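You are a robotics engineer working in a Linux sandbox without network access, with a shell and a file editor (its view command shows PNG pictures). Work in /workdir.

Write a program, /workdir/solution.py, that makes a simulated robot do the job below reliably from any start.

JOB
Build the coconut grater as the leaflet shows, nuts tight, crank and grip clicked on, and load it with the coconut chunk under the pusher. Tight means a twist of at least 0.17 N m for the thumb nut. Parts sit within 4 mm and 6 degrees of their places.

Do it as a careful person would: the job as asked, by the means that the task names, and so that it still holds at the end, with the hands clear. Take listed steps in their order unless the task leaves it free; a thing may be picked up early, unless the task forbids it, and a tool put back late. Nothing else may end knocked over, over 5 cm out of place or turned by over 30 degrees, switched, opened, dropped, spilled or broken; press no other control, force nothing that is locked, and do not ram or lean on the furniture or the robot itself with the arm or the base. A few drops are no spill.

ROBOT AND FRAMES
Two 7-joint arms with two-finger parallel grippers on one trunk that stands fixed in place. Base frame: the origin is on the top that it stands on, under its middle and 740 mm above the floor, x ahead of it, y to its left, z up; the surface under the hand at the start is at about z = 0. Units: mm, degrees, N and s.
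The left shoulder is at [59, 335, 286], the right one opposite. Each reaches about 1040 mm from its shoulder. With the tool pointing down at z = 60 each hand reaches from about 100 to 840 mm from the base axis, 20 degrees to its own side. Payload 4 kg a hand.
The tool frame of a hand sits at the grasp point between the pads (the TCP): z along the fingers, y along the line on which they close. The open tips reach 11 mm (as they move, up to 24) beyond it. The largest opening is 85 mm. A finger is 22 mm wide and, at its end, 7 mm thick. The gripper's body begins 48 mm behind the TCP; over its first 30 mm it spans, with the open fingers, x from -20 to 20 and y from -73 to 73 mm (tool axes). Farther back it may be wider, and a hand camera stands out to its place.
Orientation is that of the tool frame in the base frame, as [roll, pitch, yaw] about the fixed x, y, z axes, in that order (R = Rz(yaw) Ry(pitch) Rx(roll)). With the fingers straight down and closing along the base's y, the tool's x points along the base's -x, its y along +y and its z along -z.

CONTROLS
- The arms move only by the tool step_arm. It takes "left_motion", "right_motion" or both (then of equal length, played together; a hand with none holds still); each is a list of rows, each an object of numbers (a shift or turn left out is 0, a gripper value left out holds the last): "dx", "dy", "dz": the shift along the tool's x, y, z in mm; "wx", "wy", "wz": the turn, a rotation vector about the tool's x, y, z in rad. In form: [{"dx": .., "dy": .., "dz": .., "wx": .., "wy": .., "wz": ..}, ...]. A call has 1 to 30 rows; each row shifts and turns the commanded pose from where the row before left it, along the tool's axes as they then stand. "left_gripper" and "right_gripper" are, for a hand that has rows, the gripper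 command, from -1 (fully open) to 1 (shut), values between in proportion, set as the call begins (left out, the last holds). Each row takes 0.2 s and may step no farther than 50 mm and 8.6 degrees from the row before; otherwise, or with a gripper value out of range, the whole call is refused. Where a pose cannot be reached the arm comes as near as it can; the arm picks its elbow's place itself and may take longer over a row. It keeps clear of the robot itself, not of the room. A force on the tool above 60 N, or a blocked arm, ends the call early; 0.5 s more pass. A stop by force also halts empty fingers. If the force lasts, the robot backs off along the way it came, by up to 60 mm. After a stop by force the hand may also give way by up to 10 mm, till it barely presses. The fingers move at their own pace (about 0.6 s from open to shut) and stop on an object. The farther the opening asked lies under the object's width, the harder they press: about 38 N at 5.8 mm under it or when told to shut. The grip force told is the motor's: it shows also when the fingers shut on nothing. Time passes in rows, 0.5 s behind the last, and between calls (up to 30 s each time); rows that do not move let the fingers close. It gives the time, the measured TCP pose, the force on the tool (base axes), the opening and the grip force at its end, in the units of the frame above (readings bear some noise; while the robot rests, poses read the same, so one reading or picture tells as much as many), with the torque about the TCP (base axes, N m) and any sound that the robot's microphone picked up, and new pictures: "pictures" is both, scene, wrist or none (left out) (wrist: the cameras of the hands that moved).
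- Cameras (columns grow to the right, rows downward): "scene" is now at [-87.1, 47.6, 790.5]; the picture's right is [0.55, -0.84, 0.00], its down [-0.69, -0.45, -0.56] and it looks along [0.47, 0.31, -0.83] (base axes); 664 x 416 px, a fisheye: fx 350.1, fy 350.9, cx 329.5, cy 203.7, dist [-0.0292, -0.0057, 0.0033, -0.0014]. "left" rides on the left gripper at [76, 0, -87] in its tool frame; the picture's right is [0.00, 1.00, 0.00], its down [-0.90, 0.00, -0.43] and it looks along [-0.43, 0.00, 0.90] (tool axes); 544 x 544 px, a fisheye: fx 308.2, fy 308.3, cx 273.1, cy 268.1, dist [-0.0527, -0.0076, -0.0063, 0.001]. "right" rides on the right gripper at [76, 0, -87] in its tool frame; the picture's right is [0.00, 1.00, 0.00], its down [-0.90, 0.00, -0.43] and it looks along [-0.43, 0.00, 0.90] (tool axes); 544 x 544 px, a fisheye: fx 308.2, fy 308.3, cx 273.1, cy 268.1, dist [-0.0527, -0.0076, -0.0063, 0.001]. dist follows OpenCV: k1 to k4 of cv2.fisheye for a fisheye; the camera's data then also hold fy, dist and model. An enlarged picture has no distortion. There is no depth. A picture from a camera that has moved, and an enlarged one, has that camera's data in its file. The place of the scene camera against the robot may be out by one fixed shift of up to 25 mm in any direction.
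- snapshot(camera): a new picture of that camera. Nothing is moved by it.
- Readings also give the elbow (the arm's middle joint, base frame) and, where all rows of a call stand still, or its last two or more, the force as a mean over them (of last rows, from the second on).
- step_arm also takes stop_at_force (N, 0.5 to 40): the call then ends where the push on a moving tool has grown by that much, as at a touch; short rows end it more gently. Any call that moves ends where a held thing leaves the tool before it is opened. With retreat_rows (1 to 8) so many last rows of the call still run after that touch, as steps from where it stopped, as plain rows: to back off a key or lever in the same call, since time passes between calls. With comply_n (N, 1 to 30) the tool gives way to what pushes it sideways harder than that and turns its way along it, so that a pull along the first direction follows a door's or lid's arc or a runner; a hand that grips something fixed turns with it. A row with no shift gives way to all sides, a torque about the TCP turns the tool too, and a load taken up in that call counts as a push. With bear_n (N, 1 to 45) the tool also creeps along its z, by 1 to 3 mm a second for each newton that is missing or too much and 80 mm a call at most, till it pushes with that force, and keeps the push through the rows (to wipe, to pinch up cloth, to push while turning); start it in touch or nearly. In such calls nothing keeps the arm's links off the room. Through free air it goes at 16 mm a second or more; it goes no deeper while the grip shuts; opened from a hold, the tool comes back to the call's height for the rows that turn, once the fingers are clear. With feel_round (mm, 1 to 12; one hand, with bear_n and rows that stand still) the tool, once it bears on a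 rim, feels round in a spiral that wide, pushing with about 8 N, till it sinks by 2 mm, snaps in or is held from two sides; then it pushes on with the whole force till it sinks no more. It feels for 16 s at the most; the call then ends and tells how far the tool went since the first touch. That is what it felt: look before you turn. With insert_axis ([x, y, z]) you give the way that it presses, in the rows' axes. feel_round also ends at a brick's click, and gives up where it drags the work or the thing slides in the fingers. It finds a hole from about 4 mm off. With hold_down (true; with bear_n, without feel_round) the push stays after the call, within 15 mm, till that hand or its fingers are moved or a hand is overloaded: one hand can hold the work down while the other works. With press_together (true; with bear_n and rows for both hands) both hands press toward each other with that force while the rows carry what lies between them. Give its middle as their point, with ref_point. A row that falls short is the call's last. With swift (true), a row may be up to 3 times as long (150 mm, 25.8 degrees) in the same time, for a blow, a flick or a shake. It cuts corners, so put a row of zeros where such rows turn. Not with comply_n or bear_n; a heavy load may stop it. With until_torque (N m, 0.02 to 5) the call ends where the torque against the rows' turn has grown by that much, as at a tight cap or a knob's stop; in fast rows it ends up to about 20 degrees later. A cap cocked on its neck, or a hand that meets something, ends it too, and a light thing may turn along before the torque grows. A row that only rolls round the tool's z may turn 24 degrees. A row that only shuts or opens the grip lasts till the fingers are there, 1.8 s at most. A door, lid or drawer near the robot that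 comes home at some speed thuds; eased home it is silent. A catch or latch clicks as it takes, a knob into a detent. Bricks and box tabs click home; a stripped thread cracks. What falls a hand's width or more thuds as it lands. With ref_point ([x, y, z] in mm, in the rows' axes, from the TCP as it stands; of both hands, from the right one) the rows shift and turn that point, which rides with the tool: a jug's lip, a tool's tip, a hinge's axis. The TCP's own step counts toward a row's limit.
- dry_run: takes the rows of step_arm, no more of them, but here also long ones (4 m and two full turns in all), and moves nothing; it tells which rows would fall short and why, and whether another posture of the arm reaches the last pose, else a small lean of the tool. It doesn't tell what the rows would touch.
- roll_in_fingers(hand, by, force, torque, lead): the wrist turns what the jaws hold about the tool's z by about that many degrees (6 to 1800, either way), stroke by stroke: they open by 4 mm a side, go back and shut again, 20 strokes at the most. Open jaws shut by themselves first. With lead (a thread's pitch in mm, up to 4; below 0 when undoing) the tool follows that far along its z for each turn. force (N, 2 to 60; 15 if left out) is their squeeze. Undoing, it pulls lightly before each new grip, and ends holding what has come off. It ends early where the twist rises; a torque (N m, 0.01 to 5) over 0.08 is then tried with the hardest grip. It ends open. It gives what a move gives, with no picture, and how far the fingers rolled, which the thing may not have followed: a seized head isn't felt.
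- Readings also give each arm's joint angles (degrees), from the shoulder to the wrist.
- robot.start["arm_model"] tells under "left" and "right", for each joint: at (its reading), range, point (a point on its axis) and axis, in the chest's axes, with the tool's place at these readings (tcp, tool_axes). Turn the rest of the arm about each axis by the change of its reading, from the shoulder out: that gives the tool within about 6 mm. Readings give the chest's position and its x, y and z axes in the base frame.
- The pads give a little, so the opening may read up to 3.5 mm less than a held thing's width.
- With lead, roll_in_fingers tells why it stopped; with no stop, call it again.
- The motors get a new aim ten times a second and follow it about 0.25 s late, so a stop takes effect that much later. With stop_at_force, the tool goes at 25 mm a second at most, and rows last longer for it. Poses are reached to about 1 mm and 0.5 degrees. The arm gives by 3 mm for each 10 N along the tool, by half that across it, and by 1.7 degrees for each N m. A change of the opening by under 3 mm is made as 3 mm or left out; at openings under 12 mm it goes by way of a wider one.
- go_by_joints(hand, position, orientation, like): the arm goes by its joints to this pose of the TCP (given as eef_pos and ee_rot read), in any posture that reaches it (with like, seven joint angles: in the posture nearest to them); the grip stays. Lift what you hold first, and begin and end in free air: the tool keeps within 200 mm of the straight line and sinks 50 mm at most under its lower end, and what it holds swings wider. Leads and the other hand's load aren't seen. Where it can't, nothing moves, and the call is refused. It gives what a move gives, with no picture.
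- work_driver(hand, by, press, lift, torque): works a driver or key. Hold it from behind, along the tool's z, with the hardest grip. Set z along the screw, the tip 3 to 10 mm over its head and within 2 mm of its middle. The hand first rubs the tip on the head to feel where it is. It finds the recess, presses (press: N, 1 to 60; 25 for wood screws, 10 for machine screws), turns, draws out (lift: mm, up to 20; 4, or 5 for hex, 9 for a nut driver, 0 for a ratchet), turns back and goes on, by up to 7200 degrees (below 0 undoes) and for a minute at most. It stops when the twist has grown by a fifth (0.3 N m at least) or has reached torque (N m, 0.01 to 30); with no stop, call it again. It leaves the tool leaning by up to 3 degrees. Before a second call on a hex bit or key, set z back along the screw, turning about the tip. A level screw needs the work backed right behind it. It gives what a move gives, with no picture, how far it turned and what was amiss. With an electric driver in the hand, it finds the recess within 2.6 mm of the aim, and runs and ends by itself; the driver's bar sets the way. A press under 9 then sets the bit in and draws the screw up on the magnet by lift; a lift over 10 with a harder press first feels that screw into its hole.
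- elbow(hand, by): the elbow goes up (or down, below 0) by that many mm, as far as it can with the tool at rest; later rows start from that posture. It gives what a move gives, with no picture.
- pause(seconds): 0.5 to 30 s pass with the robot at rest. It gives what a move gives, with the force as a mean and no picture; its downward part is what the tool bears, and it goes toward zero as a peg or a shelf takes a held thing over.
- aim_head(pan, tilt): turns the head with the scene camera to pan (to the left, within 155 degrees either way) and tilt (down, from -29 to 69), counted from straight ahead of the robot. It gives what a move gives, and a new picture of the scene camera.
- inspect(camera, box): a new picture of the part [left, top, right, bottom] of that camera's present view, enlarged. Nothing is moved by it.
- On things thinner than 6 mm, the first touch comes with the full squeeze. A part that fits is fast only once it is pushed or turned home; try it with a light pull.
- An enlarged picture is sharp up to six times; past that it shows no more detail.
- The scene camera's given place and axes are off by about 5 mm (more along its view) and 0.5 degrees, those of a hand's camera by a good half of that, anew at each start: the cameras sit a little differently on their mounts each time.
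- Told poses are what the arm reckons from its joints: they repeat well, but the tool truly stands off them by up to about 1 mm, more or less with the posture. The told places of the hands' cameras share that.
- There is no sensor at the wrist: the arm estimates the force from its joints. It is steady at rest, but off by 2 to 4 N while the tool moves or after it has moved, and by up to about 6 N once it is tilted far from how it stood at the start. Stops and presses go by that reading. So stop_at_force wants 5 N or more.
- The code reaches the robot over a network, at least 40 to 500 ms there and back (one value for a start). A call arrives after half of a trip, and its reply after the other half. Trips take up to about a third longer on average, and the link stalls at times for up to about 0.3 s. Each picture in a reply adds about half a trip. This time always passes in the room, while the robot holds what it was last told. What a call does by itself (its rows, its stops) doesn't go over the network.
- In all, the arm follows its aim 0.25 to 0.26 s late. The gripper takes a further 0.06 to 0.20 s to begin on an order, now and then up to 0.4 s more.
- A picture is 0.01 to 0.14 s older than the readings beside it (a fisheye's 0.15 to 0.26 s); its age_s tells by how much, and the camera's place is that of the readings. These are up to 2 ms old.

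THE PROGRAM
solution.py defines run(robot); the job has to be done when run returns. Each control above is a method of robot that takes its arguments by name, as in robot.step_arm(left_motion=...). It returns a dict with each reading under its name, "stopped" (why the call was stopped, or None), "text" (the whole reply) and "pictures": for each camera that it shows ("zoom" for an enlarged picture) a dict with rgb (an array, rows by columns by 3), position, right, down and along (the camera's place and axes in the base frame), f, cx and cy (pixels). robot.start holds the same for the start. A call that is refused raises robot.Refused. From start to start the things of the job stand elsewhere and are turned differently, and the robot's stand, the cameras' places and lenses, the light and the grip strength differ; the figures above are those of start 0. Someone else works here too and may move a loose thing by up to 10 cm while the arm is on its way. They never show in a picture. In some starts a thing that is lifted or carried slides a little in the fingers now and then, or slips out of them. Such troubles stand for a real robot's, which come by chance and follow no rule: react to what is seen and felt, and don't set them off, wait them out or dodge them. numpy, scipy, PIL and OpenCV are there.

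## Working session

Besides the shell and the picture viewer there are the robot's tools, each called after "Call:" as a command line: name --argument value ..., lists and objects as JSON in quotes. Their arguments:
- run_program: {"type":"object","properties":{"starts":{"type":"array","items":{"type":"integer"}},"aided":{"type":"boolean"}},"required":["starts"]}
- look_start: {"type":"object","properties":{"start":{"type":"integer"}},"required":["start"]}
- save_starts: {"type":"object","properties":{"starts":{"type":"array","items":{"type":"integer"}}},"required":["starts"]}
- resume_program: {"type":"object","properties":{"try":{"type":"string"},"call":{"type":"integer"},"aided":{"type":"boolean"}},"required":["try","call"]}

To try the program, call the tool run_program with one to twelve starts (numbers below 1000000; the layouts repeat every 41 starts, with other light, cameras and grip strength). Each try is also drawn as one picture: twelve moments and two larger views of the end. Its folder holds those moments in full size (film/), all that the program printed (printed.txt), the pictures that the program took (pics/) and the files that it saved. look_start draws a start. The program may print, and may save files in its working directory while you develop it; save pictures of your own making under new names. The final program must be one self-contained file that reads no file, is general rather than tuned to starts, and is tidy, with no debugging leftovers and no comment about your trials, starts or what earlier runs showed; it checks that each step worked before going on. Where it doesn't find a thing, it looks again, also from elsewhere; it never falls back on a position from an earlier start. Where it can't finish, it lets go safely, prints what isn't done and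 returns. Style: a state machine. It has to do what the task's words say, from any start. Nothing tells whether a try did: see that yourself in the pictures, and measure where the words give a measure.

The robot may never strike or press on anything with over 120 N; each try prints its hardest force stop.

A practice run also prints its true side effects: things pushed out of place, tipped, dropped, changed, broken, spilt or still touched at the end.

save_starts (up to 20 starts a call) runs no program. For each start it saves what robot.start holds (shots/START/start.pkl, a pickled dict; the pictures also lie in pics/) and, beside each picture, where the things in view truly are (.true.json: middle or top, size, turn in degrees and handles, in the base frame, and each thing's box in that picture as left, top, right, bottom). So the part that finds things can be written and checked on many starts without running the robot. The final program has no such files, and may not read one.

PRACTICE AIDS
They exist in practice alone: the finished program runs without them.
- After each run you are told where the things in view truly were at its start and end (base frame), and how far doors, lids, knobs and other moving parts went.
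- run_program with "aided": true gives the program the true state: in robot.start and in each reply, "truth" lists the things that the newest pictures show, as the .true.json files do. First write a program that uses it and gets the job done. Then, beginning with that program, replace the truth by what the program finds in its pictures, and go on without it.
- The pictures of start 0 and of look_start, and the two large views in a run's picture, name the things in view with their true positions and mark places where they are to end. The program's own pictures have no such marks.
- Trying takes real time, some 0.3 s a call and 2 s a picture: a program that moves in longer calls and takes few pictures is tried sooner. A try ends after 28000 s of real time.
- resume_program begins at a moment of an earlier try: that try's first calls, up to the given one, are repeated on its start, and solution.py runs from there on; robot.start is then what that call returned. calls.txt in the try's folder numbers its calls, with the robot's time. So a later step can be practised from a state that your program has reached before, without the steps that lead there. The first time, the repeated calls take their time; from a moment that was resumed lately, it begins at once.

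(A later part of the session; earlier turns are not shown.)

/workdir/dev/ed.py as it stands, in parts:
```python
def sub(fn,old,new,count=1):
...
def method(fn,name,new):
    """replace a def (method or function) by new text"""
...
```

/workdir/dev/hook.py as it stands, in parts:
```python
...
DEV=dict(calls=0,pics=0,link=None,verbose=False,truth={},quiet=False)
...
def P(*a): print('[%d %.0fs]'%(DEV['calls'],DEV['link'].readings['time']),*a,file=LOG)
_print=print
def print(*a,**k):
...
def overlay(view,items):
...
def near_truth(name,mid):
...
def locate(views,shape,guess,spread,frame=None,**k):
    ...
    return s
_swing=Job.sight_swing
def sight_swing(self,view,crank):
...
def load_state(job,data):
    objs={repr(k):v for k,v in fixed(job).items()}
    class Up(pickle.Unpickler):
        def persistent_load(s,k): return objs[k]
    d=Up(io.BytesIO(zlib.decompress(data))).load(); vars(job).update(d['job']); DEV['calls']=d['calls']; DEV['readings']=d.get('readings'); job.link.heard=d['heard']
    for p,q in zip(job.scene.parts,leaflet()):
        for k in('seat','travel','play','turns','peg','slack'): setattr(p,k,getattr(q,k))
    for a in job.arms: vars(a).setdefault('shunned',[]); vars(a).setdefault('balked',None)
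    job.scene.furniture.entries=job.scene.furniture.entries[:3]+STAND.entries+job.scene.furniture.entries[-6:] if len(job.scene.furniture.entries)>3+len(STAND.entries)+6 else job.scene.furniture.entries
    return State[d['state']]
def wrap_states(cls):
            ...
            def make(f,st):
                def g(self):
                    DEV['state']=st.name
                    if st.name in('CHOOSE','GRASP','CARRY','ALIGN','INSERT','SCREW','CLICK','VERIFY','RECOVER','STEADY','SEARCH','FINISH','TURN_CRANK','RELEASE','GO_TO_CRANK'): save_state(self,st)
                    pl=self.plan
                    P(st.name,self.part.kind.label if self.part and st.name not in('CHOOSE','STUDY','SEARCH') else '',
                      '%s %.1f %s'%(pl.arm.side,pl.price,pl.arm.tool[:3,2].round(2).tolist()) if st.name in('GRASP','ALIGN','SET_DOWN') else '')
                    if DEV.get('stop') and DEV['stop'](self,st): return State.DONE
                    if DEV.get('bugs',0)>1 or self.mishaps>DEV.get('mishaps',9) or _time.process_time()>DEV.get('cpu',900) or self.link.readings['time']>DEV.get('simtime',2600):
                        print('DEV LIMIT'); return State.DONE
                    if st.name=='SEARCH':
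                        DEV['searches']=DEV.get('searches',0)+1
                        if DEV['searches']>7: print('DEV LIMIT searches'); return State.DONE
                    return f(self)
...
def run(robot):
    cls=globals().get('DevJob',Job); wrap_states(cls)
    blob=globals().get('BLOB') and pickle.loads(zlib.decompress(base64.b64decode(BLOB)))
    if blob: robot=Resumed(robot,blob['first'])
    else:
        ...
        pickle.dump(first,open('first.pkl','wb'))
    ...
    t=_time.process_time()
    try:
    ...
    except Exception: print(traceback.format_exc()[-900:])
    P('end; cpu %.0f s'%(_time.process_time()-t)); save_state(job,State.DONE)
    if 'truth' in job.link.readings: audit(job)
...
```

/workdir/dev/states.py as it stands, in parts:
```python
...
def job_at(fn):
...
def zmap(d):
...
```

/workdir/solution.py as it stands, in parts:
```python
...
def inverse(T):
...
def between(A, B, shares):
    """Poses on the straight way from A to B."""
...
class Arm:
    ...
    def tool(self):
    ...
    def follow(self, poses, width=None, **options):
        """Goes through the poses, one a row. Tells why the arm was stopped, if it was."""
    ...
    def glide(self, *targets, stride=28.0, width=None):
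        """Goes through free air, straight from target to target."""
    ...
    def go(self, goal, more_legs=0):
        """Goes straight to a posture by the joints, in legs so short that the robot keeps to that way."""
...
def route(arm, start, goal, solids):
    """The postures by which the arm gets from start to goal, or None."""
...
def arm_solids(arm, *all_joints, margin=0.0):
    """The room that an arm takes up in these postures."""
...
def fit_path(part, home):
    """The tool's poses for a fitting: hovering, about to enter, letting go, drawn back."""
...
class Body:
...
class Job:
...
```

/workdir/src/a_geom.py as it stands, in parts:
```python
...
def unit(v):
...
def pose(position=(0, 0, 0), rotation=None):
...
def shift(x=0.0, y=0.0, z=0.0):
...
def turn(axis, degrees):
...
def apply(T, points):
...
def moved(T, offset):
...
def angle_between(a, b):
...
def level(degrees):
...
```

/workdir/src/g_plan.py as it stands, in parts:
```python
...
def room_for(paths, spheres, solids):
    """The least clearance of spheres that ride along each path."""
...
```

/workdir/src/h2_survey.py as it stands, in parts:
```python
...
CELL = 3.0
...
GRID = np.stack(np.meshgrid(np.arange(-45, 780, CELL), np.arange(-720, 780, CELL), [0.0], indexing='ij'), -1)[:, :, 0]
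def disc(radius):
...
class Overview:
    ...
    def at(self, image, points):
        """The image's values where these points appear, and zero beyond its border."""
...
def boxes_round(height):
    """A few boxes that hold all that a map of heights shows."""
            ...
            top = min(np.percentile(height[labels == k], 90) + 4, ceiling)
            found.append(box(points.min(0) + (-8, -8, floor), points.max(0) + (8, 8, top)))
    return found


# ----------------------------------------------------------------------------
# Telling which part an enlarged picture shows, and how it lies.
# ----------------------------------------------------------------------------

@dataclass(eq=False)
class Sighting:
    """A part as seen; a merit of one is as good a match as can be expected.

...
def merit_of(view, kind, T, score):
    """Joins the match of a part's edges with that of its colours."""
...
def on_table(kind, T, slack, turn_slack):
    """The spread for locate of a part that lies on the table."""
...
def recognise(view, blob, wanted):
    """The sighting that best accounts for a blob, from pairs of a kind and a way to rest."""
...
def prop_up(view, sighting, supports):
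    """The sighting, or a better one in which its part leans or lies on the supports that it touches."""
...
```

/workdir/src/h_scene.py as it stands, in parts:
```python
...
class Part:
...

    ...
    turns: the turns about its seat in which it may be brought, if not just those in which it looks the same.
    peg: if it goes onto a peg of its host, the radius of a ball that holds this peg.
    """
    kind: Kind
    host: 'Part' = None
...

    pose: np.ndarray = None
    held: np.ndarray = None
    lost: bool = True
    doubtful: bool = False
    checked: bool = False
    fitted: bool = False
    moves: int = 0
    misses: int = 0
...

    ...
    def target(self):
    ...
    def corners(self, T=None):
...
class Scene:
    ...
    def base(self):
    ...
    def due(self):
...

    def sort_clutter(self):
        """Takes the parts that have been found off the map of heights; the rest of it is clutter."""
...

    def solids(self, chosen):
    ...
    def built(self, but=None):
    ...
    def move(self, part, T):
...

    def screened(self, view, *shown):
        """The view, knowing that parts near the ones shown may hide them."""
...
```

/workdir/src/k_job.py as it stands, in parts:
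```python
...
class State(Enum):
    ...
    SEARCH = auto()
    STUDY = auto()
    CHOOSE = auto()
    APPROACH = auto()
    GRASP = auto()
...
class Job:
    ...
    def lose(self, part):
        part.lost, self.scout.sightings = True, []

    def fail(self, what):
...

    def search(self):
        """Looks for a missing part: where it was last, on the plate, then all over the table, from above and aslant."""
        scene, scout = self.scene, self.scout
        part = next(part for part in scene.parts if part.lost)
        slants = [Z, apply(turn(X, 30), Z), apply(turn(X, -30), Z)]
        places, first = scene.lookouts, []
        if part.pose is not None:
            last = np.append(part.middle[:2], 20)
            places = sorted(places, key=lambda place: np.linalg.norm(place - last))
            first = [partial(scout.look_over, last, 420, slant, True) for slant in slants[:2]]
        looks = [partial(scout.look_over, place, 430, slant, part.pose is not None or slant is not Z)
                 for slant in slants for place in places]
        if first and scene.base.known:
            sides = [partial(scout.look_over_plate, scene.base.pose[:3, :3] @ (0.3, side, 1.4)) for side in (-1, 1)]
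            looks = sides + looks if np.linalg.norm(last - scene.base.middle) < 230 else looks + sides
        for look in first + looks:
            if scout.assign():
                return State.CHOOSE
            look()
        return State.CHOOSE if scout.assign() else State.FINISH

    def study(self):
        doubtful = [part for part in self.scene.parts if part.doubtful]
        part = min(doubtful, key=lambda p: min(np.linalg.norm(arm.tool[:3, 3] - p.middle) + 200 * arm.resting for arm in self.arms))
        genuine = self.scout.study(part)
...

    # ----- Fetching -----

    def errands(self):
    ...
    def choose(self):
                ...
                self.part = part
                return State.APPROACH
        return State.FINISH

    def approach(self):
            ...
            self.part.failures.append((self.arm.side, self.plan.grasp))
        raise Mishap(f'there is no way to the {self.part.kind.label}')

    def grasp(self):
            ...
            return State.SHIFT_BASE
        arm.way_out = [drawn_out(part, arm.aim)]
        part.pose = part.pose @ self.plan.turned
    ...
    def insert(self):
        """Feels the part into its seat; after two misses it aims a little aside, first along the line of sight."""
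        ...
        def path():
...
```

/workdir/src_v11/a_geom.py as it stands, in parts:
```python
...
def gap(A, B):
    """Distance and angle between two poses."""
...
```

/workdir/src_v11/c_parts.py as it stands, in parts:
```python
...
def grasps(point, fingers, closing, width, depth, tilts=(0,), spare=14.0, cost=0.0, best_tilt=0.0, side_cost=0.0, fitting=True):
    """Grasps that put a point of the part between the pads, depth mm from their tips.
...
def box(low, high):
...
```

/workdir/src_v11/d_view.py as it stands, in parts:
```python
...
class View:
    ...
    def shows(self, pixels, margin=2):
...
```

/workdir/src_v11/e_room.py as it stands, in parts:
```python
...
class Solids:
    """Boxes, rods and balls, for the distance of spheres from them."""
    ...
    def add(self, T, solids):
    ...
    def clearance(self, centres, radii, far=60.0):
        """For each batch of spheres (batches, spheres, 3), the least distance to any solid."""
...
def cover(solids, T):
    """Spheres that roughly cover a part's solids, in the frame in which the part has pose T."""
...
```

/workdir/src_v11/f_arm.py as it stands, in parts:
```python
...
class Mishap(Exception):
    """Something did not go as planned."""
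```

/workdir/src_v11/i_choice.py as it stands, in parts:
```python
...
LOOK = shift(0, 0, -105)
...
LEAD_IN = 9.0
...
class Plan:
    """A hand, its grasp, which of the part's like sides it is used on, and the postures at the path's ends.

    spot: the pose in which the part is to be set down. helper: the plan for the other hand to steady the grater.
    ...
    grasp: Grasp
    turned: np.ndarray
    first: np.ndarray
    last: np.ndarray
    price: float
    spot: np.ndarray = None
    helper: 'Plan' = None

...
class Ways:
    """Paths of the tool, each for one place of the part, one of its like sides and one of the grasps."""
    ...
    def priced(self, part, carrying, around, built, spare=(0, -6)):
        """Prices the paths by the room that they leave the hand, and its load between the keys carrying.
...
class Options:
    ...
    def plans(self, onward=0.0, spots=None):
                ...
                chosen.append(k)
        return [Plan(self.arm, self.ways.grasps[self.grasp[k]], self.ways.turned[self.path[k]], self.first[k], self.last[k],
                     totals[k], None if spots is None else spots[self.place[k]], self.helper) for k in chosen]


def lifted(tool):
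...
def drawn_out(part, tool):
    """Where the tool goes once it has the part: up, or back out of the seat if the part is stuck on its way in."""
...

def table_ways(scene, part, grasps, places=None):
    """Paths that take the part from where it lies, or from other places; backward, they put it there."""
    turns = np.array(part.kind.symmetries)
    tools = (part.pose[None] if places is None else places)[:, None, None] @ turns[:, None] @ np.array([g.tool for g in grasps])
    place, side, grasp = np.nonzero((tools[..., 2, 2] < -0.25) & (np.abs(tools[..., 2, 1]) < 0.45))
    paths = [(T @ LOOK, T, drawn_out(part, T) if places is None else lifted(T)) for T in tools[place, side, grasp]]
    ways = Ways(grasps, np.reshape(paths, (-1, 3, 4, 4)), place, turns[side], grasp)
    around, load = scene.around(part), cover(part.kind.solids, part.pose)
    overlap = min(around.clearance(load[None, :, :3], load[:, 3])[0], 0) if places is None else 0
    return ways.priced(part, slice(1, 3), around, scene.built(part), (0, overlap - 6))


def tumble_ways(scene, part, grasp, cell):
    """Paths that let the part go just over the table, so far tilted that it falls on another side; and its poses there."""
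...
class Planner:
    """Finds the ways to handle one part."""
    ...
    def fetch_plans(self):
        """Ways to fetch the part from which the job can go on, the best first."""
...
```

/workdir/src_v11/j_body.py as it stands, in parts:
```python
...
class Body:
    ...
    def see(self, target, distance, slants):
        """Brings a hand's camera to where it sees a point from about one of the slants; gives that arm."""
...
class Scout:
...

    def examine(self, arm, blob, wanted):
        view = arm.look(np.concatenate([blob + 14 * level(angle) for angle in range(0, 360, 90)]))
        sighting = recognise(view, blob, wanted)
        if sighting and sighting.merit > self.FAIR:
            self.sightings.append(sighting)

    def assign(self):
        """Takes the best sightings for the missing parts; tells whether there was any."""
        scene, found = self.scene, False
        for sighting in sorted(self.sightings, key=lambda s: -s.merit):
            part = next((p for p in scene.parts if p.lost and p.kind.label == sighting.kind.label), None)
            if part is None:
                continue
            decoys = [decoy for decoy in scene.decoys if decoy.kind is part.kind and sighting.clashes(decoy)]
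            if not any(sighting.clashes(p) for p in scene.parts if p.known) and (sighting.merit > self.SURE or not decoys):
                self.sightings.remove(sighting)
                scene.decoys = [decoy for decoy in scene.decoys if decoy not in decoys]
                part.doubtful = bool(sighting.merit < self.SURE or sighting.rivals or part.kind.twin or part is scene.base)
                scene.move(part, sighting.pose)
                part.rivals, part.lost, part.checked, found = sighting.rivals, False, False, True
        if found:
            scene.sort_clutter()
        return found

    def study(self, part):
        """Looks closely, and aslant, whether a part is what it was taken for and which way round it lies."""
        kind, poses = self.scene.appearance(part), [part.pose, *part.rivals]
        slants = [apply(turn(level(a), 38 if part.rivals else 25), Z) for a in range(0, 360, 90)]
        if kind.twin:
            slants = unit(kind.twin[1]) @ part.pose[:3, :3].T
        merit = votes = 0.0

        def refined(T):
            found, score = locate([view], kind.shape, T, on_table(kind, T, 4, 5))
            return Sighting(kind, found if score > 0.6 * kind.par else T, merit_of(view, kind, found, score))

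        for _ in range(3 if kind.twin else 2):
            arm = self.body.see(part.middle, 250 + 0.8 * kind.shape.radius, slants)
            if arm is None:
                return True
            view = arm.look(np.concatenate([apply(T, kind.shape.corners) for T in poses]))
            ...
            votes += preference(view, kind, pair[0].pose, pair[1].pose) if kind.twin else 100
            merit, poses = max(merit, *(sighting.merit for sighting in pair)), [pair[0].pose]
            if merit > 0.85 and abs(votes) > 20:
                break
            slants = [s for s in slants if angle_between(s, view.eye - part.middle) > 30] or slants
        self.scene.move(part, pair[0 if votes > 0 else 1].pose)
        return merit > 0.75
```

```bash
cd /workdir && export OMP_NUM_THREADS=1 && cat > /tmp/ed4.py <<'EOF'
exec(open('/workdir/dev/ed.py').read())
# ---- heights and clutter
method('h2_survey.py','heights','''
def height_votes(overviews, area):
    """For points at steps over every third grid point, in how many pictures bare wood lies behind them, and a thing."""
    levels = np.arange(4, 200, 12)
    points = GRID[::3, ::3, None] + levels[:, None] * Z
    bare, covered = np.zeros((2, *points.shape[:3]), int)
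    for overview in overviews:
        eye = overview.view.eye
        things = cv2.dilate((overview.things(area) > 0).astype(np.uint8), disc(1)) > 0
        beyond = eye + (points - eye) * eye[2] / np.maximum(eye[2] - points[..., 2:], 1)
        i, j = np.moveaxis(np.clip(np.round((beyond - GRID[0, 0])[..., :2] / CELL), 0, np.subtract(area.shape, 1)), -1, 0).astype(int)
        bare += (overview.at(overview.wooden, GRID) & area & ~things)[i, j]
        covered += things[i, j]
    return bare, covered


def heights(overviews, area):
    """How high something may stand at every third grid point and yet hide hardly any bare wood."""
    bare, covered = height_votes(overviews, area)
    return np.cumprod(4 * bare <= covered, 2).sum(2) * 12.0 * (covered[..., 0] >= 2)


def ceilings(overviews, area):
    """The heights above which at least two of the pictures show the air to be free."""
    free = height_votes(overviews, area)[0] >= 2
    return np.cumprod(~(free & np.roll(free, -1, 2)), 2).sum(2) * 12.0
''')
sub('h2_survey.py','''            found.append(box(points.min(0) + (-8, -8, floor), points.max(0) + (8, 8, top)))
    return found
''','''            found.append(box(points.min(0) + (-8, -8, floor), points.max(0) + (8, 8, top)))
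    return found


def tiles_round(height):
    """Many slender boxes that hold no more than a map of heights shows."""
    cells = GRID[::3, ::3]
    tiles = [(slice(i, i + 2), slice(j, j + 2)) for i, j in np.unique(np.argwhere(height > 0) // 2 * 2, axis=0)]
    spans = [(cells[tile][height[tile] > 0], height[tile].max()) for tile in tiles]
    return [box(points.min(0) - (3, 3, 0), points.max(0) + (3, 3, top)) for points, top in spans]
''')
method('h_scene.py','sort_clutter','''
    def sort_clutter(self, focus=None):
        """Takes the parts that lie where they were surveyed off the map of heights; the rest of it is clutter.

        The clutter round a focus is boxed in tightly.
        """
        cells = GRID[::3, ::3]
        probes = cells.reshape(-1, 1, 3) + np.array([8, 30, 55])[:, None] * Z
        near = self.solids(lambda part: part.known and part.trace is None).clearance(probes, np.zeros(3)) < 22
        self.heights[near.reshape(self.heights.shape)] = 0
        labels = cv2.connectedComponents((self.heights > 0).astype(np.uint8))[1]
        tight = np.isin(labels, [] if focus is None else labels[np.linalg.norm(cells - focus, axis=2) < 130])
        self.clutter = Solids().add(np.eye(4), boxes_round(self.heights * ~tight) + tiles_round(self.heights * tight))
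        for decoy in self.decoys:
            self.clutter.add(decoy.pose, decoy.kind.solids)
''')
sub('h_scene.py','''    peg: if it goes onto a peg of its host, the radius of a ball that holds this peg.
''','''    peg: if it goes onto a peg of its host, the radius of a ball that holds this peg.
    trace: where it was when it last went missing.
''')
sub('h_scene.py','''    held: np.ndarray = None
    lost: bool = True
''','''    held: np.ndarray = None
    trace: np.ndarray = None
    lost: bool = True
    propped: bool = False
    mapped: bool = False
''')
method('h_scene.py','screened','''
    def screened(self, view, *shown, about=None):
        """The view, knowing that parts near the ones shown, or about a point, may hide them."""
        about = shown[0].middle if about is None else about
        near = [p for p in self.parts if p.known and p not in shown and np.linalg.norm(p.middle - about) < 260]
        twin = copy.copy(view)
        twin.screens = np.concatenate([view.screens] + [apply(p.pose, p.kind.shape.triangles) for p in near])
        return twin
''')
# ---- exits
method('i_choice.py','drawn_out','''
def exits(scene, part):
    """Shifts that free a part which is stuck on the way to its seat, or lies under the grater; none if it may go straight up."""
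    if part.host is None or not part.host.fitted:
        return []
    off = part.pose[:3, 3] - part.target[:3, 3]
    if np.linalg.norm(np.cross(off, part.inward)) < 6 and np.linalg.norm(off) < part.travel + 3:
        return [-part.inward * (part.travel + LEAD_IN)]
    shifts = np.array([200 * Z] + [90 * level(way) + rise * Z for rise in (65, 25) for way in range(0, 360, 45)])
    paths = np.array([(moved(part.pose, 10 * s / s[2] * min(s[2] / 50, 1)), moved(part.pose, s)) for s in shifts])
    room = np.minimum(room_for(paths, cover(part.kind.solids, np.eye(4)), scene.built(part) + scene.around(part)), 4)
    ranks = np.argsort(-room, kind='stable')[:5]
    return [] if room[0] > room.max() - 1 else list(shifts[ranks[room[ranks] > room.max() - 2]])
''')
method('i_choice.py','table_ways','''
def table_ways(scene, part, grasps, places=None):
    """Paths that take the part from where it lies, or from other places; backward, they put it there."""
    turns, shifts = np.array(part.kind.symmetries), exits(scene, part) if places is None else []
    tools = (part.pose[None] if places is None else places)[:, None, None] @ turns[:, None] @ np.array([g.tool for g in grasps])
    upright = (tools[..., 2, 2] < -0.25) & (np.abs(tools[..., 2, 1]) < 0.45)
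    place, side, grasp, way = np.nonzero(upright[..., None].repeat(len(shifts) or 1, -1))
    paths = [(T @ LOOK, T, moved(T, shifts[k]) if shifts else lifted(T)) for T, k in zip(tools[place, side, grasp], way)]
    ways = Ways(grasps, np.reshape(paths, (-1, 3, 4, 4)), place, turns[side], grasp)
    around, load = scene.around(part), cover(part.kind.solids, part.pose)
    overlap = min(around.clearance(load[None, :, :3], load[:, 3])[0], 0) if places is None else 0
    return ways.priced(part, slice(1, 3), around, scene.built(part), (0, overlap - 6))
''')
sub('i_choice.py','''    """A hand, its grasp, which of the part's like sides it is used on, and the postures at the path's ends.
''','''    """A hand, its grasp, which of the part's like sides it is used on, the tool's path and the postures at its ends.
''')
sub('i_choice.py','''    turned: np.ndarray
    first: np.ndarray
    last: np.ndarray
    price: float
''','''    turned: np.ndarray
    path: np.ndarray
    first: np.ndarray
    last: np.ndarray
    price: float
''')
sub('i_choice.py','''        return [Plan(self.arm, self.ways.grasps[self.grasp[k]], self.ways.turned[self.path[k]], self.first[k], self.last[k],
                     totals[k], None if spots is None else spots[self.place[k]], self.helper) for k in chosen]
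''','''        return [Plan(self.arm, self.ways.grasps[self.grasp[k]], self.ways.turned[self.path[k]], self.ways.paths[self.path[k]],
                     self.first[k], self.last[k], totals[k], None if spots is None else spots[self.place[k]], self.helper)
                for k in chosen]
''')
sub('k_job.py',"arm.way_out = [drawn_out(part, arm.aim)]","arm.way_out = [moved(arm.aim, (self.plan.path[2] - self.plan.path[1])[:3, 3])]")
# ---- scout
method('j_body.py','examine','''
    def examine(self, arm, blob, wanted):
        view = arm.look(np.concatenate([blob + 14 * level(angle) for angle in range(0, 360, 90)]))
        sighting = recognise(view, blob, wanted)
        if sighting and self.scene.base.known:
            sighting = self.bettered(self.scene.screened(view, about=sighting.middle), sighting)
        if sighting and sighting.merit > self.FAIR:
            self.sightings.append(sighting)

    def bettered(self, view, sighting, part=None):
        """A poor sighting, put right if its part leans on the grater or on another part."""
        poor = 0.35 < sighting.merit < self.SURE
        return prop_up(view, sighting, self.scene.solids(lambda p: p.known and p is not part)) if poor else sighting

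    def look_at_seat(self, part):
        """Looks whether a missing part has stayed on its seat or on the way there; tells whether it has."""
        kind, seat = part.kind, part.target
        poses = [moved(seat, -part.inward * back) for back in np.arange(0, min(part.travel, 30) + 3, 6)]
        for slant in (Z, *(part.host.pose[:3, :3] @ unit((0.5, side, 1.3)) for side in (1, -1))):
            arm = self.body.see(apply(seat, kind.shape.middle), 290, [slant])
            if arm is None:
                continue
            view = arm.look(np.concatenate([part.corners(T) for T in poses]))
            view = self.scene.screened(view, about=seat[:3, 3])
            T, score = max((locate([view], kind.shape, T, (1.5, 1.5, 2, 3, 3, 0 if kind.turned else 3), T) for T in poses),
                           key=lambda result: result[1])
            if merit_of(view, kind, T, score) > 0.8:
                home = gap(T, seat)[0] < part.slack and angle_between(T[:3, 2], seat[:3, 2]) < 5
                part.pose, part.lost, part.fitted = T, False, home and part.fastening in ('rests', 'drops', 'slides')
                return True
        return False

    def map_round(self, part):
        """Looks from all sides, low down, how much room the clutter really leaves round a part."""
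        scene, overviews = self.scene, []
        for way in range(0, 360, 45):
            arm = self.body.see(part.middle + 20 * Z, 400, [apply(turn(level(way), 45), Z)])
            if arm and all(np.linalg.norm((arm.tool @ arm.camera)[:3, 3] - o.view.eye) > 90 for o in overviews):
                overviews.append(self.overview(arm))
        near = np.linalg.norm(GRID[::3, ::3] - part.middle, axis=2) < 220
        scene.heights = np.where(near, np.minimum(scene.heights, ceilings(overviews, scene.area)), scene.heights)
        scene.sort_clutter(part.middle)
''')
sub('j_body.py','''                part.doubtful = bool(sighting.merit < self.SURE or sighting.rivals or part.kind.twin or part is scene.base)
                scene.move(part, sighting.pose)
                part.rivals, part.lost, part.checked, found = sighting.rivals, False, False, True
''','''                part.rivals, part.propped = sighting.rivals, sighting.propped
                part.doubtful = bool(sighting.merit < self.SURE or part.rivals or part.propped or part.kind.twin or part is scene.base)
                scene.move(part, sighting.pose)
                part.lost = part.checked = part.mapped = False
                found = True
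''')
sub('j_body.py','''        merit = votes = 0.0

        def refined(T):
            found, score = locate([view], kind.shape, T, on_table(kind, T, 4, 5))
            return Sighting(kind, found if score > 0.6 * kind.par else T, merit_of(view, kind, found, score))
''','''        merit, votes, views = 0.0, 0.0, []

        def refined(T):
            found, score = locate([view], kind.shape, T, on_table(kind, T, 4, 5))
            sighting = Sighting(kind, found if score > 0.6 * kind.par else T, merit_of(view, kind, found, score))
            return sighting if part.trace is None or part is self.scene.base else self.bettered(view, sighting, part)
''')
sub('j_body.py','''            merit, poses = max(merit, *(sighting.merit for sighting in pair)), [pair[0].pose]
            if merit > 0.85 and abs(votes) > 20:
                break
''','''            merit, poses = max(merit, *(sighting.merit for sighting in pair)), [pair[0].pose]
            part.propped |= pair[0].propped
            views.append(view)
            if merit > 0.85 and abs(votes) > 20 and len(views) > part.propped:
                break
''')
sub('j_body.py','''        self.scene.move(part, pair[0 if votes > 0 else 1].pose)
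''','''        found = pair[0 if votes > 0 else 1].pose
        self.scene.move(part, locate(views, kind.shape, found, (2, 2, 3, 4, 4, 4))[0] if part.propped else found)
''')
# ---- job
sub('k_job.py','''    STUDY = auto()
''','''    STUDY = auto()
    MAP = auto()
''')
sub('k_job.py','''        part.lost, self.scout.sightings = True, []
''','''        part.lost, part.trace, self.scout.sightings = True, part.middle, []
''')
method('k_job.py','search','''
    def search(self):
        """Looks for a missing part: where it was last, on the plate, then all over the table, from above and aslant."""
        scene, scout = self.scene, self.scout
        part = next(part for part in scene.parts if part.lost)
        slants = [Z, apply(turn(X, 30), Z), apply(turn(X, -30), Z)]
        places, first = scene.lookouts, []
        if part.trace is not None:
            last = np.append(part.trace[:2], 20)
            places = sorted(places, key=lambda place: np.linalg.norm(place - last))
            first = [partial(scout.look_over, last, 420, slant, True) for slant in slants[:2]]
        looks = [partial(scout.look_over, place, 430, slant, part.trace is not None or slant is not Z)
                 for slant in slants for place in places]
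        if first and scene.base.known:
            sides = [partial(scout.look_over_plate, scene.base.pose[:3, :3] @ (0.3, side, 1.4)) for side in (-1, 1)]
            looks = sides + looks if np.linalg.norm(last - scene.base.middle) < 230 else looks + sides
            if part is scene.due and np.linalg.norm((apply(part.target, part.kind.shape.middle) - last)[:2]) < 45:
                first.insert(1, partial(scout.look_at_seat, part))
        for look in first + looks:
            if scout.assign() or not part.lost:
                return State.CHOOSE
            look()
        return State.CHOOSE if scout.assign() else State.FINISH
''')
sub('k_job.py','''    # ----- Fetching -----
''','''    def map(self):
        self.scene.due.mapped = True
        self.scout.map_round(self.scene.due)
        return State.CHOOSE

    # ----- Fetching -----
''')
sub('k_job.py','''                return State.APPROACH
        return State.FINISH
''','''                return State.APPROACH
        return State.MAP if self.scene.due and not self.scene.due.mapped else State.FINISH
''')
sub('k_job.py','''        raise Mishap(f'there is no way to the {self.part.kind.label}')
''','''        raise Mishap(f'there is no way to the {self.part.kind.label}')
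''')
sub('hook.py'.replace('hook.py','../dev/hook.py'),"    for a in job.arms: vars(a).setdefault('shunned',[])","    for pl in [job.plan,job.helper]+job.plans:\n        if pl: vars(pl).setdefault('path',None)\n    for p in job.scene.parts:\n        if p.lost and p.pose is not None and p.trace is None: p.trace=p.middle\n    for a in job.arms: vars(a).setdefault('shunned',[])")
EOF
python3 /tmp/ed4.py; cat > dev/t60.py <<'EOF'
exec(open('/workdir/dev/states.py').read())
np.set_printoptions(precision=0,suppress=True,linewidth=220)
job=job_at(sys.argv[1]); sc=job.scene; part=sc.due; part.trace=part.middle
for focus in (None,part.middle):
    sc.sort_clutter(focus); t=time.time()
    plans=Planner(sc,part,job.arms).fetch_plans(); print(len(sc.clutter.entries),len(plans),[round(p.price) for p in plans[:5]],'%.1fs'%(time.time()-t))
EOF
python3 dev/t60.py runs/049_start18/state_0629_CHOOSE.pkl
```

```text
12 0 [] 0.1s
131 16 [12, 12, 12, 12, 13] 7.6s
```

```bash
cd /workdir && export OMP_NUM_THREADS=1 && (timeout 560 python3 dev/t17.py 27 28 9 14 16 2 > /tmp/o1 2>&1 &  timeout 560 python3 dev/t51.py 16 5 8 3 7 9 10 11 > /tmp/o2 2>&1; wait); cat /tmp/o1 /tmp/o2; sed -n 1,30p dev/load.py
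```

```text
27 l1 l1 [pin r14] r5 r5 r2 l3 [nut l11] l3 l1 r5 [grip r10] r2 l2 l1 28s
28 l1 l1 r7 l1 r2 l6 r2 l2 r2 r3 l1 l2 10s
 9 BASE(40,24:inf>1) l1 r2 r3 r4 r2 l3 r1 l2 r3 r3 l2 l1 18s
14 BASE(40,24:inf>1 blocked) l1 l1 l2 r2 r1 r4 [nut r13] l2 l1 r2 r2 r7 l1 20s
16 l1 l1 r3 l4 r1 l3 l2 l2 r9 r3 l2 l2 9s
 2 l1 l1 r4 r3 r2 r5 r2 r2 r8 [grip l11] r6 l1 l2 23s
pin    0 r3 | [r17>0]r4 | r3 | r4 | r2 | [drum l10>0]r3 | r3 | [grip r15>0]r6 27s
pin    1 tumble [-0.    0.96  0.27] fall 3 | tumble [-0.    0.96  0.27] fall 3 | tumble [-0.    0.96  0.27] fall 3 | tumble [-0.56 -0.75  0.36] fall 8 | tumble [0.56 0.75 0.36] fall 8 | tumble [ 0.   -0.96  0.27] fall 3 | [nut l9>0]tumble [-0.    0.96  0.27] fall 3 | [chunk l13>0]tumble [-0.56 -0.75  0.36] fall 8 34s
nut    0 r8 | l2 | l2 | l1 | l1 | l2 | [l8>0]l2 | r4 8s
nut    1 [r22>2][l11>0]l2 | [r27>2][l11>0]l2 | [r25>2][l11>0]l2 | [r23>2][l11>0]l2 | [r22>2][l11>0]l2 | [r23>2][l11>0]l2 | [r22>2][l11>0]l2 | [r22>2][l11>0]l2 78s
nut    2 [r14>0]l2 | [l11>0]l2 | [l25>2][r11>0]l2 | [l10>0]l2 | [r10>0]l2 | [r17>2][l9>0]l2 | [r17>2][l9>0]l2 | [r11>0]l2 53s
nut    3 [pusher r8>0][chunk l8>0][nut r48>0][grip r9>0]!!(inf) @443,349 | [r13>0]l2 | [r11>0]l2 | [l10>0]l2 | [r9>0]l2 | [l16>2][l9>0]l2 | [l9>0]l2 | [l9>0]l2 59s
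crank  0 r3 | r9 | r2 | r2 | r3 | r3 | r2 | r2 3s
crank  1 r5 | r6 | [pusher r8>0]!!(inf) @490,-151 | r5 | r2 | [r9>1]r3 | r2 | r7 10s
crank  2 [r10>2]r3 | [r10>2]r3 | [r10>2]r3 | r8 | [r9>2]r3 | [l10>2]r3 | [r9>2]r3 | [r9>2]r3 32s
crank  3 tumble [-0.95 -0.   -0.33] fall 3 | tumble [-0.95 -0.   -0.33] fall 3 | tumble [-0.95 -0.   -0.33] fall 3 | [pusher r8>0]!!(inf) @503,256 | tumble [-0.95 -0.   -0.33] fall 3 | tumble [0.9  0.   0.44] fall 4 | tumble [-0.95 -0.   -0.33] fall 3 | tumble [-0.95 -0.   -0.33] fall 3 34s
grip   0 [l9>0]r2 | r5 | [l8>0]r2 | [l11>0]r3 | [r9>0]r2 | [r9>0]r2 | r3 | [l12>0]r2 81s
grip   1 r4 | [r10>1]r3 | r6 | [l9>1]r3 | r7 | [l10>1]r3 | r5 | r10 46s
import glob,pickle,json,time,sys,os
for f in sorted(glob.glob('/workdir/src/*.py')): exec(compile(open(f).read(),f,'exec'))
from PIL import Image
np.set_printoptions(precision=2,suppress=True,linewidth=200)
def overlay(view,items,up=1,col=(0,0,255)):
    im=cv2.resize(view.rgb,None,fx=up,fy=up,interpolation=cv2.INTER_CUBIC)
    for shape,T in items:
        p,_,s=shape.outline(apply(inverse(T),view.eye),900); w=apply(T,p); w=w[unhidden(w,view.eye,view.screens)]
        for u in (view.project(w)+0.5)*up-0.5:
            if 0<=u[0]<im.shape[1]-1 and 0<=u[1]<im.shape[0]-1: im[int(round(u[1])),int(round(u[0]))]=col
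    return im
def sheet(ims,fn,cols=4,size=544):
    ims=[cv2.resize(i,(size,size),interpolation=cv2.INTER_AREA) if i.shape[:2]!=(size,size) else i for i in ims]
    while len(ims)%cols: ims.append(ims[0]*0)
    Image.fromarray(np.vstack([np.hstack(ims[i:i+cols]) for i in range(0,len(ims),cols)])).save(fn)
def loadview(fn):
    v=View.__new__(View); vars(v).update(pickle.load(open(fn,'rb'))); v.cache={}; return v
def show(T):
    return '%s rpy%s'%(T[:3,3].round(1),Rotation.from_matrix(T[:3,:3]).as_euler('xyz',degrees=True).round(1))
def rpy(p,a): return pose(p,Rotation.from_euler('xyz',a,degrees=True).as_matrix())
```

```bash
cd /workdir && export OMP_NUM_THREADS=1 && cat > dev/e27.py <<'EOF'
# practice only: lets parts fall at random moments, to exercise the recovery
DEV.update(mishaps=28,cpu=2000,simtime=4200,doom=None,dropped=set())
def fall(job):
    DEV['doom']=None; arm=job.arm
    P('TESTDROP',job.part.kind.label,DEV['state'],apply(arm.tool@job.part.held,job.part.kind.shape.middle).round())
    arm.follow([arm.tool]*4,job.plan.grasp.width+12)
    raise Mishap('test drop')
_travel=Body.travel
def travel(self,arm,joints):
    if DEV['doom']=='transit' and len(arm.load):
        other=self.other(arm); way=route(arm,arm.joints,joints,self.scene.around()+self.scene.built()+arm_solids(other,other.joints))
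        if way:
            k=DEV['rng'].integers(len(way)); a=([arm.joints]+way)[k]
            all(arm.go(q) for q in way[:k]+[a+DEV['rng'].uniform(0.2,0.9)*(way[k]-a)]); fall(DEV['job'])
    return _travel(self,arm,joints)
Body.travel=travel
class DevJob(Job):
    def lift(self):
        rng=DEV.setdefault('rng',np.random.default_rng(int(abs(self.link.readings['time'])*1000)))
        k=self.scene.parts.index(self.part); DEV['doom']=None; DEV['searches']=0
        if k not in DEV['dropped']:
            DEV['dropped'].add(k)
            if rng.random()<(0.35 if k<7 else 0.6): DEV['doom']=rng.choice(['lift','transit','hover','entry'],p=[0.25,0.35,0.2,0.2])
        st=super().lift()
        if DEV['doom']=='lift': fall(self)
        return st
    def align(self):
        if DEV['doom']=='hover': fall(self)
        return super().align()
    def insert(self):
        if DEV['doom']=='entry':
            hover,before=fit_path(self.part,self.part.target@self.plan.turned@inverse(self.part.held))[:2]
            self.arm.way_out=[hover]; self.arm.glide(between(hover,before,[DEV['rng'].choice([0.6,1.0])])[0]); fall(self)
        return super().insert()
EOF
python3 - <<'EOF'
exec(open('/workdir/dev/ed.py').read())
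h='../dev/hook.py'
sub(h,"_swing=Job.sight_swing","""_prop_up=prop_up
def prop_up(view,sighting,supports):
    DEV['quiet']=True; s=_prop_up(view,sighting,supports); DEV['quiet']=False
    if s is not sighting:
        DEV['pics']+=1; name=s.kind.label.split()[-1]
        P('  propped',name,'%.2f>%.2f'%(sighting.merit,s.merit),'tilt %.0f'%angle_between(s.pose[:3,2],Z),near_truth(name,s.middle),'#%d'%DEV['pics'])
        Image.fromarray(overlay(view,[(s.kind.shape,s.pose,(0,0,255))])).save('R%03d_p%s.jpg'%(DEV['pics'],name),quality=80)
    return s
_swing=Job.sight_swing""")
sub(h,"'RELEASE','GO_TO_CRANK')","'RELEASE','GO_TO_CRANK','MAP','STUDY')")
sub(h,"    P('end; cpu","    _print('drops',sum('TESTDROP' in l for l in open('log.txt')))\n    P('end; cpu")
EOF
cat dev/fake.py; python3 -m pyflakes --version 2>/dev/null; python3 dev/build.py dev e27.py; cp -r src src_v12
```

```text
# offline helpers: a scene from start 0's fitted poses, arms without a robot
class FakeRobot:
    class Refused(Exception): pass
    def __init__(s,start): s.start=start
def start0_poses(sc):
    P=sc.parts; k=lambda i:P[i].kind
    up=lambda x,y,a=0:shift(x,y,0)@turn(Z,a)
    poses=[up(435,200.1,-91.1),up(436.9,444.1),up(529.1,353,112.4),up(160.3,171)@k(3).rests[0]@turn(Y,180),up(294.7,297.4,20.1),up(387.5,-48.5),up(261.2,448,122.9),
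      up(367.3,56.3),up(304,-87),up(257,7.3,54.3)@k(9).rests[0],up(208.9,-0.2,-66)@k(10).rests[0],up(530.7,202.7,-72),up(465.2,1,170.9)]
    for p,T in zip(P,poses): p.pose=T
def dev_room(sc,nx,ny):
    ys=np.arange(ny-318,ny+712,3); sc.furnish(ys,np.full(len(ys),nx+207.))
    sc.clutter=Solids().add(shift(nx,ny),[box((-42,-172,0),(82,-48,162)),rod(14,0,22),rod(17,0,53,70,0),box((-172,-87,0),(-68,17,23)),rod(17,0,55,-110,-180),box((-45,-255,0),(55,-215,40))])
3179 lines
```

```bash
cd /workdir && export OMP_NUM_THREADS=1 && cat > dev/t61.py <<'EOF'
# smoke test of code paths with a kinematic dummy robot that replays arbitrary pictures
exec(open('/workdir/dev/states.py').read())
d='runs/049_start16'; job=job_at(d+'/state_0562_SEARCH.pkl'); sc=job.scene; R=job.link.robot; rd=job.link.readings
def pic(f):
    j=json.load(open(f)); j['rgb']=np.array(Image.open(f[:-4]+'png').convert('RGB')); return j
Zp=pic(zmap(d)[569]); Wp=pic(sorted(glob.glob(d+'/pics/*_left.json'))[3])
def arm_of(s): return job.arms[s=='right']
def posed(p,arm):
    C=arm.tool@arm.camera; return {**p,'position':C[:3,3],'right':C[:3,0],'down':C[:3,1],'along':C[:3,2]}
def go(hand,position,orientation,like): return {hand+'_eef_pos':position,hand+'_ee_rot':orientation,hand+'_joint angles':like,'text':'','stopped':None}
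R.go_by_joints=go
R.inspect=lambda camera,box:{'text':'','pictures':{'zoom':posed(Zp,arm_of(camera))}}
R.snapshot=lambda camera:{'text':'','pictures':{camera:posed(Wp,arm_of(camera))}}
grip=sc.grip; t=time.time()
print(job.scout.look_at_seat(grip),time.time()-t)
print(job.search(),time.time()-t, grip.lost)
grip.pose=shift(391.5,127.4,18.5)@turn(Z,-99)@turn(Y,123)@shift(0,0,-22.5); grip.lost=False; grip.propped=True
print(exits(sc,grip)); ps=Planner(sc,grip,job.arms).fetch_plans(); print([(p.arm.side,round(p.price),(p.path[2]-p.path[1])[:3,3].round()) for p in ps[:4]],time.time()-t)
print(job.scout.study(grip),time.time()-t)
print(job.map(),len(sc.clutter.entries),time.time()-t)
EOF
timeout 550 python3 dev/t61.py
```

```text
False 1.9332263469696045
State.FINISH 45.919524908065796 True
[array([90.,  0., 65.]), array([-90.,   0.,  65.]), array([-63.64, -63.64,  65.  ]), array([ -0., -90.,  65.]), array([ 63.64, -63.64,  65.  ])]
[('right', 9, array([  0., -90.,  65.])), ('right', 9, array([  0., -90.,  65.])), ('right', 9, array([ 64., -64.,  65.])), ('right', 9, array([ 64., -64.,  65.]))] 47.0543577671051
False 48.041815757751465
State.CHOOSE 15 50.34920334815979
```

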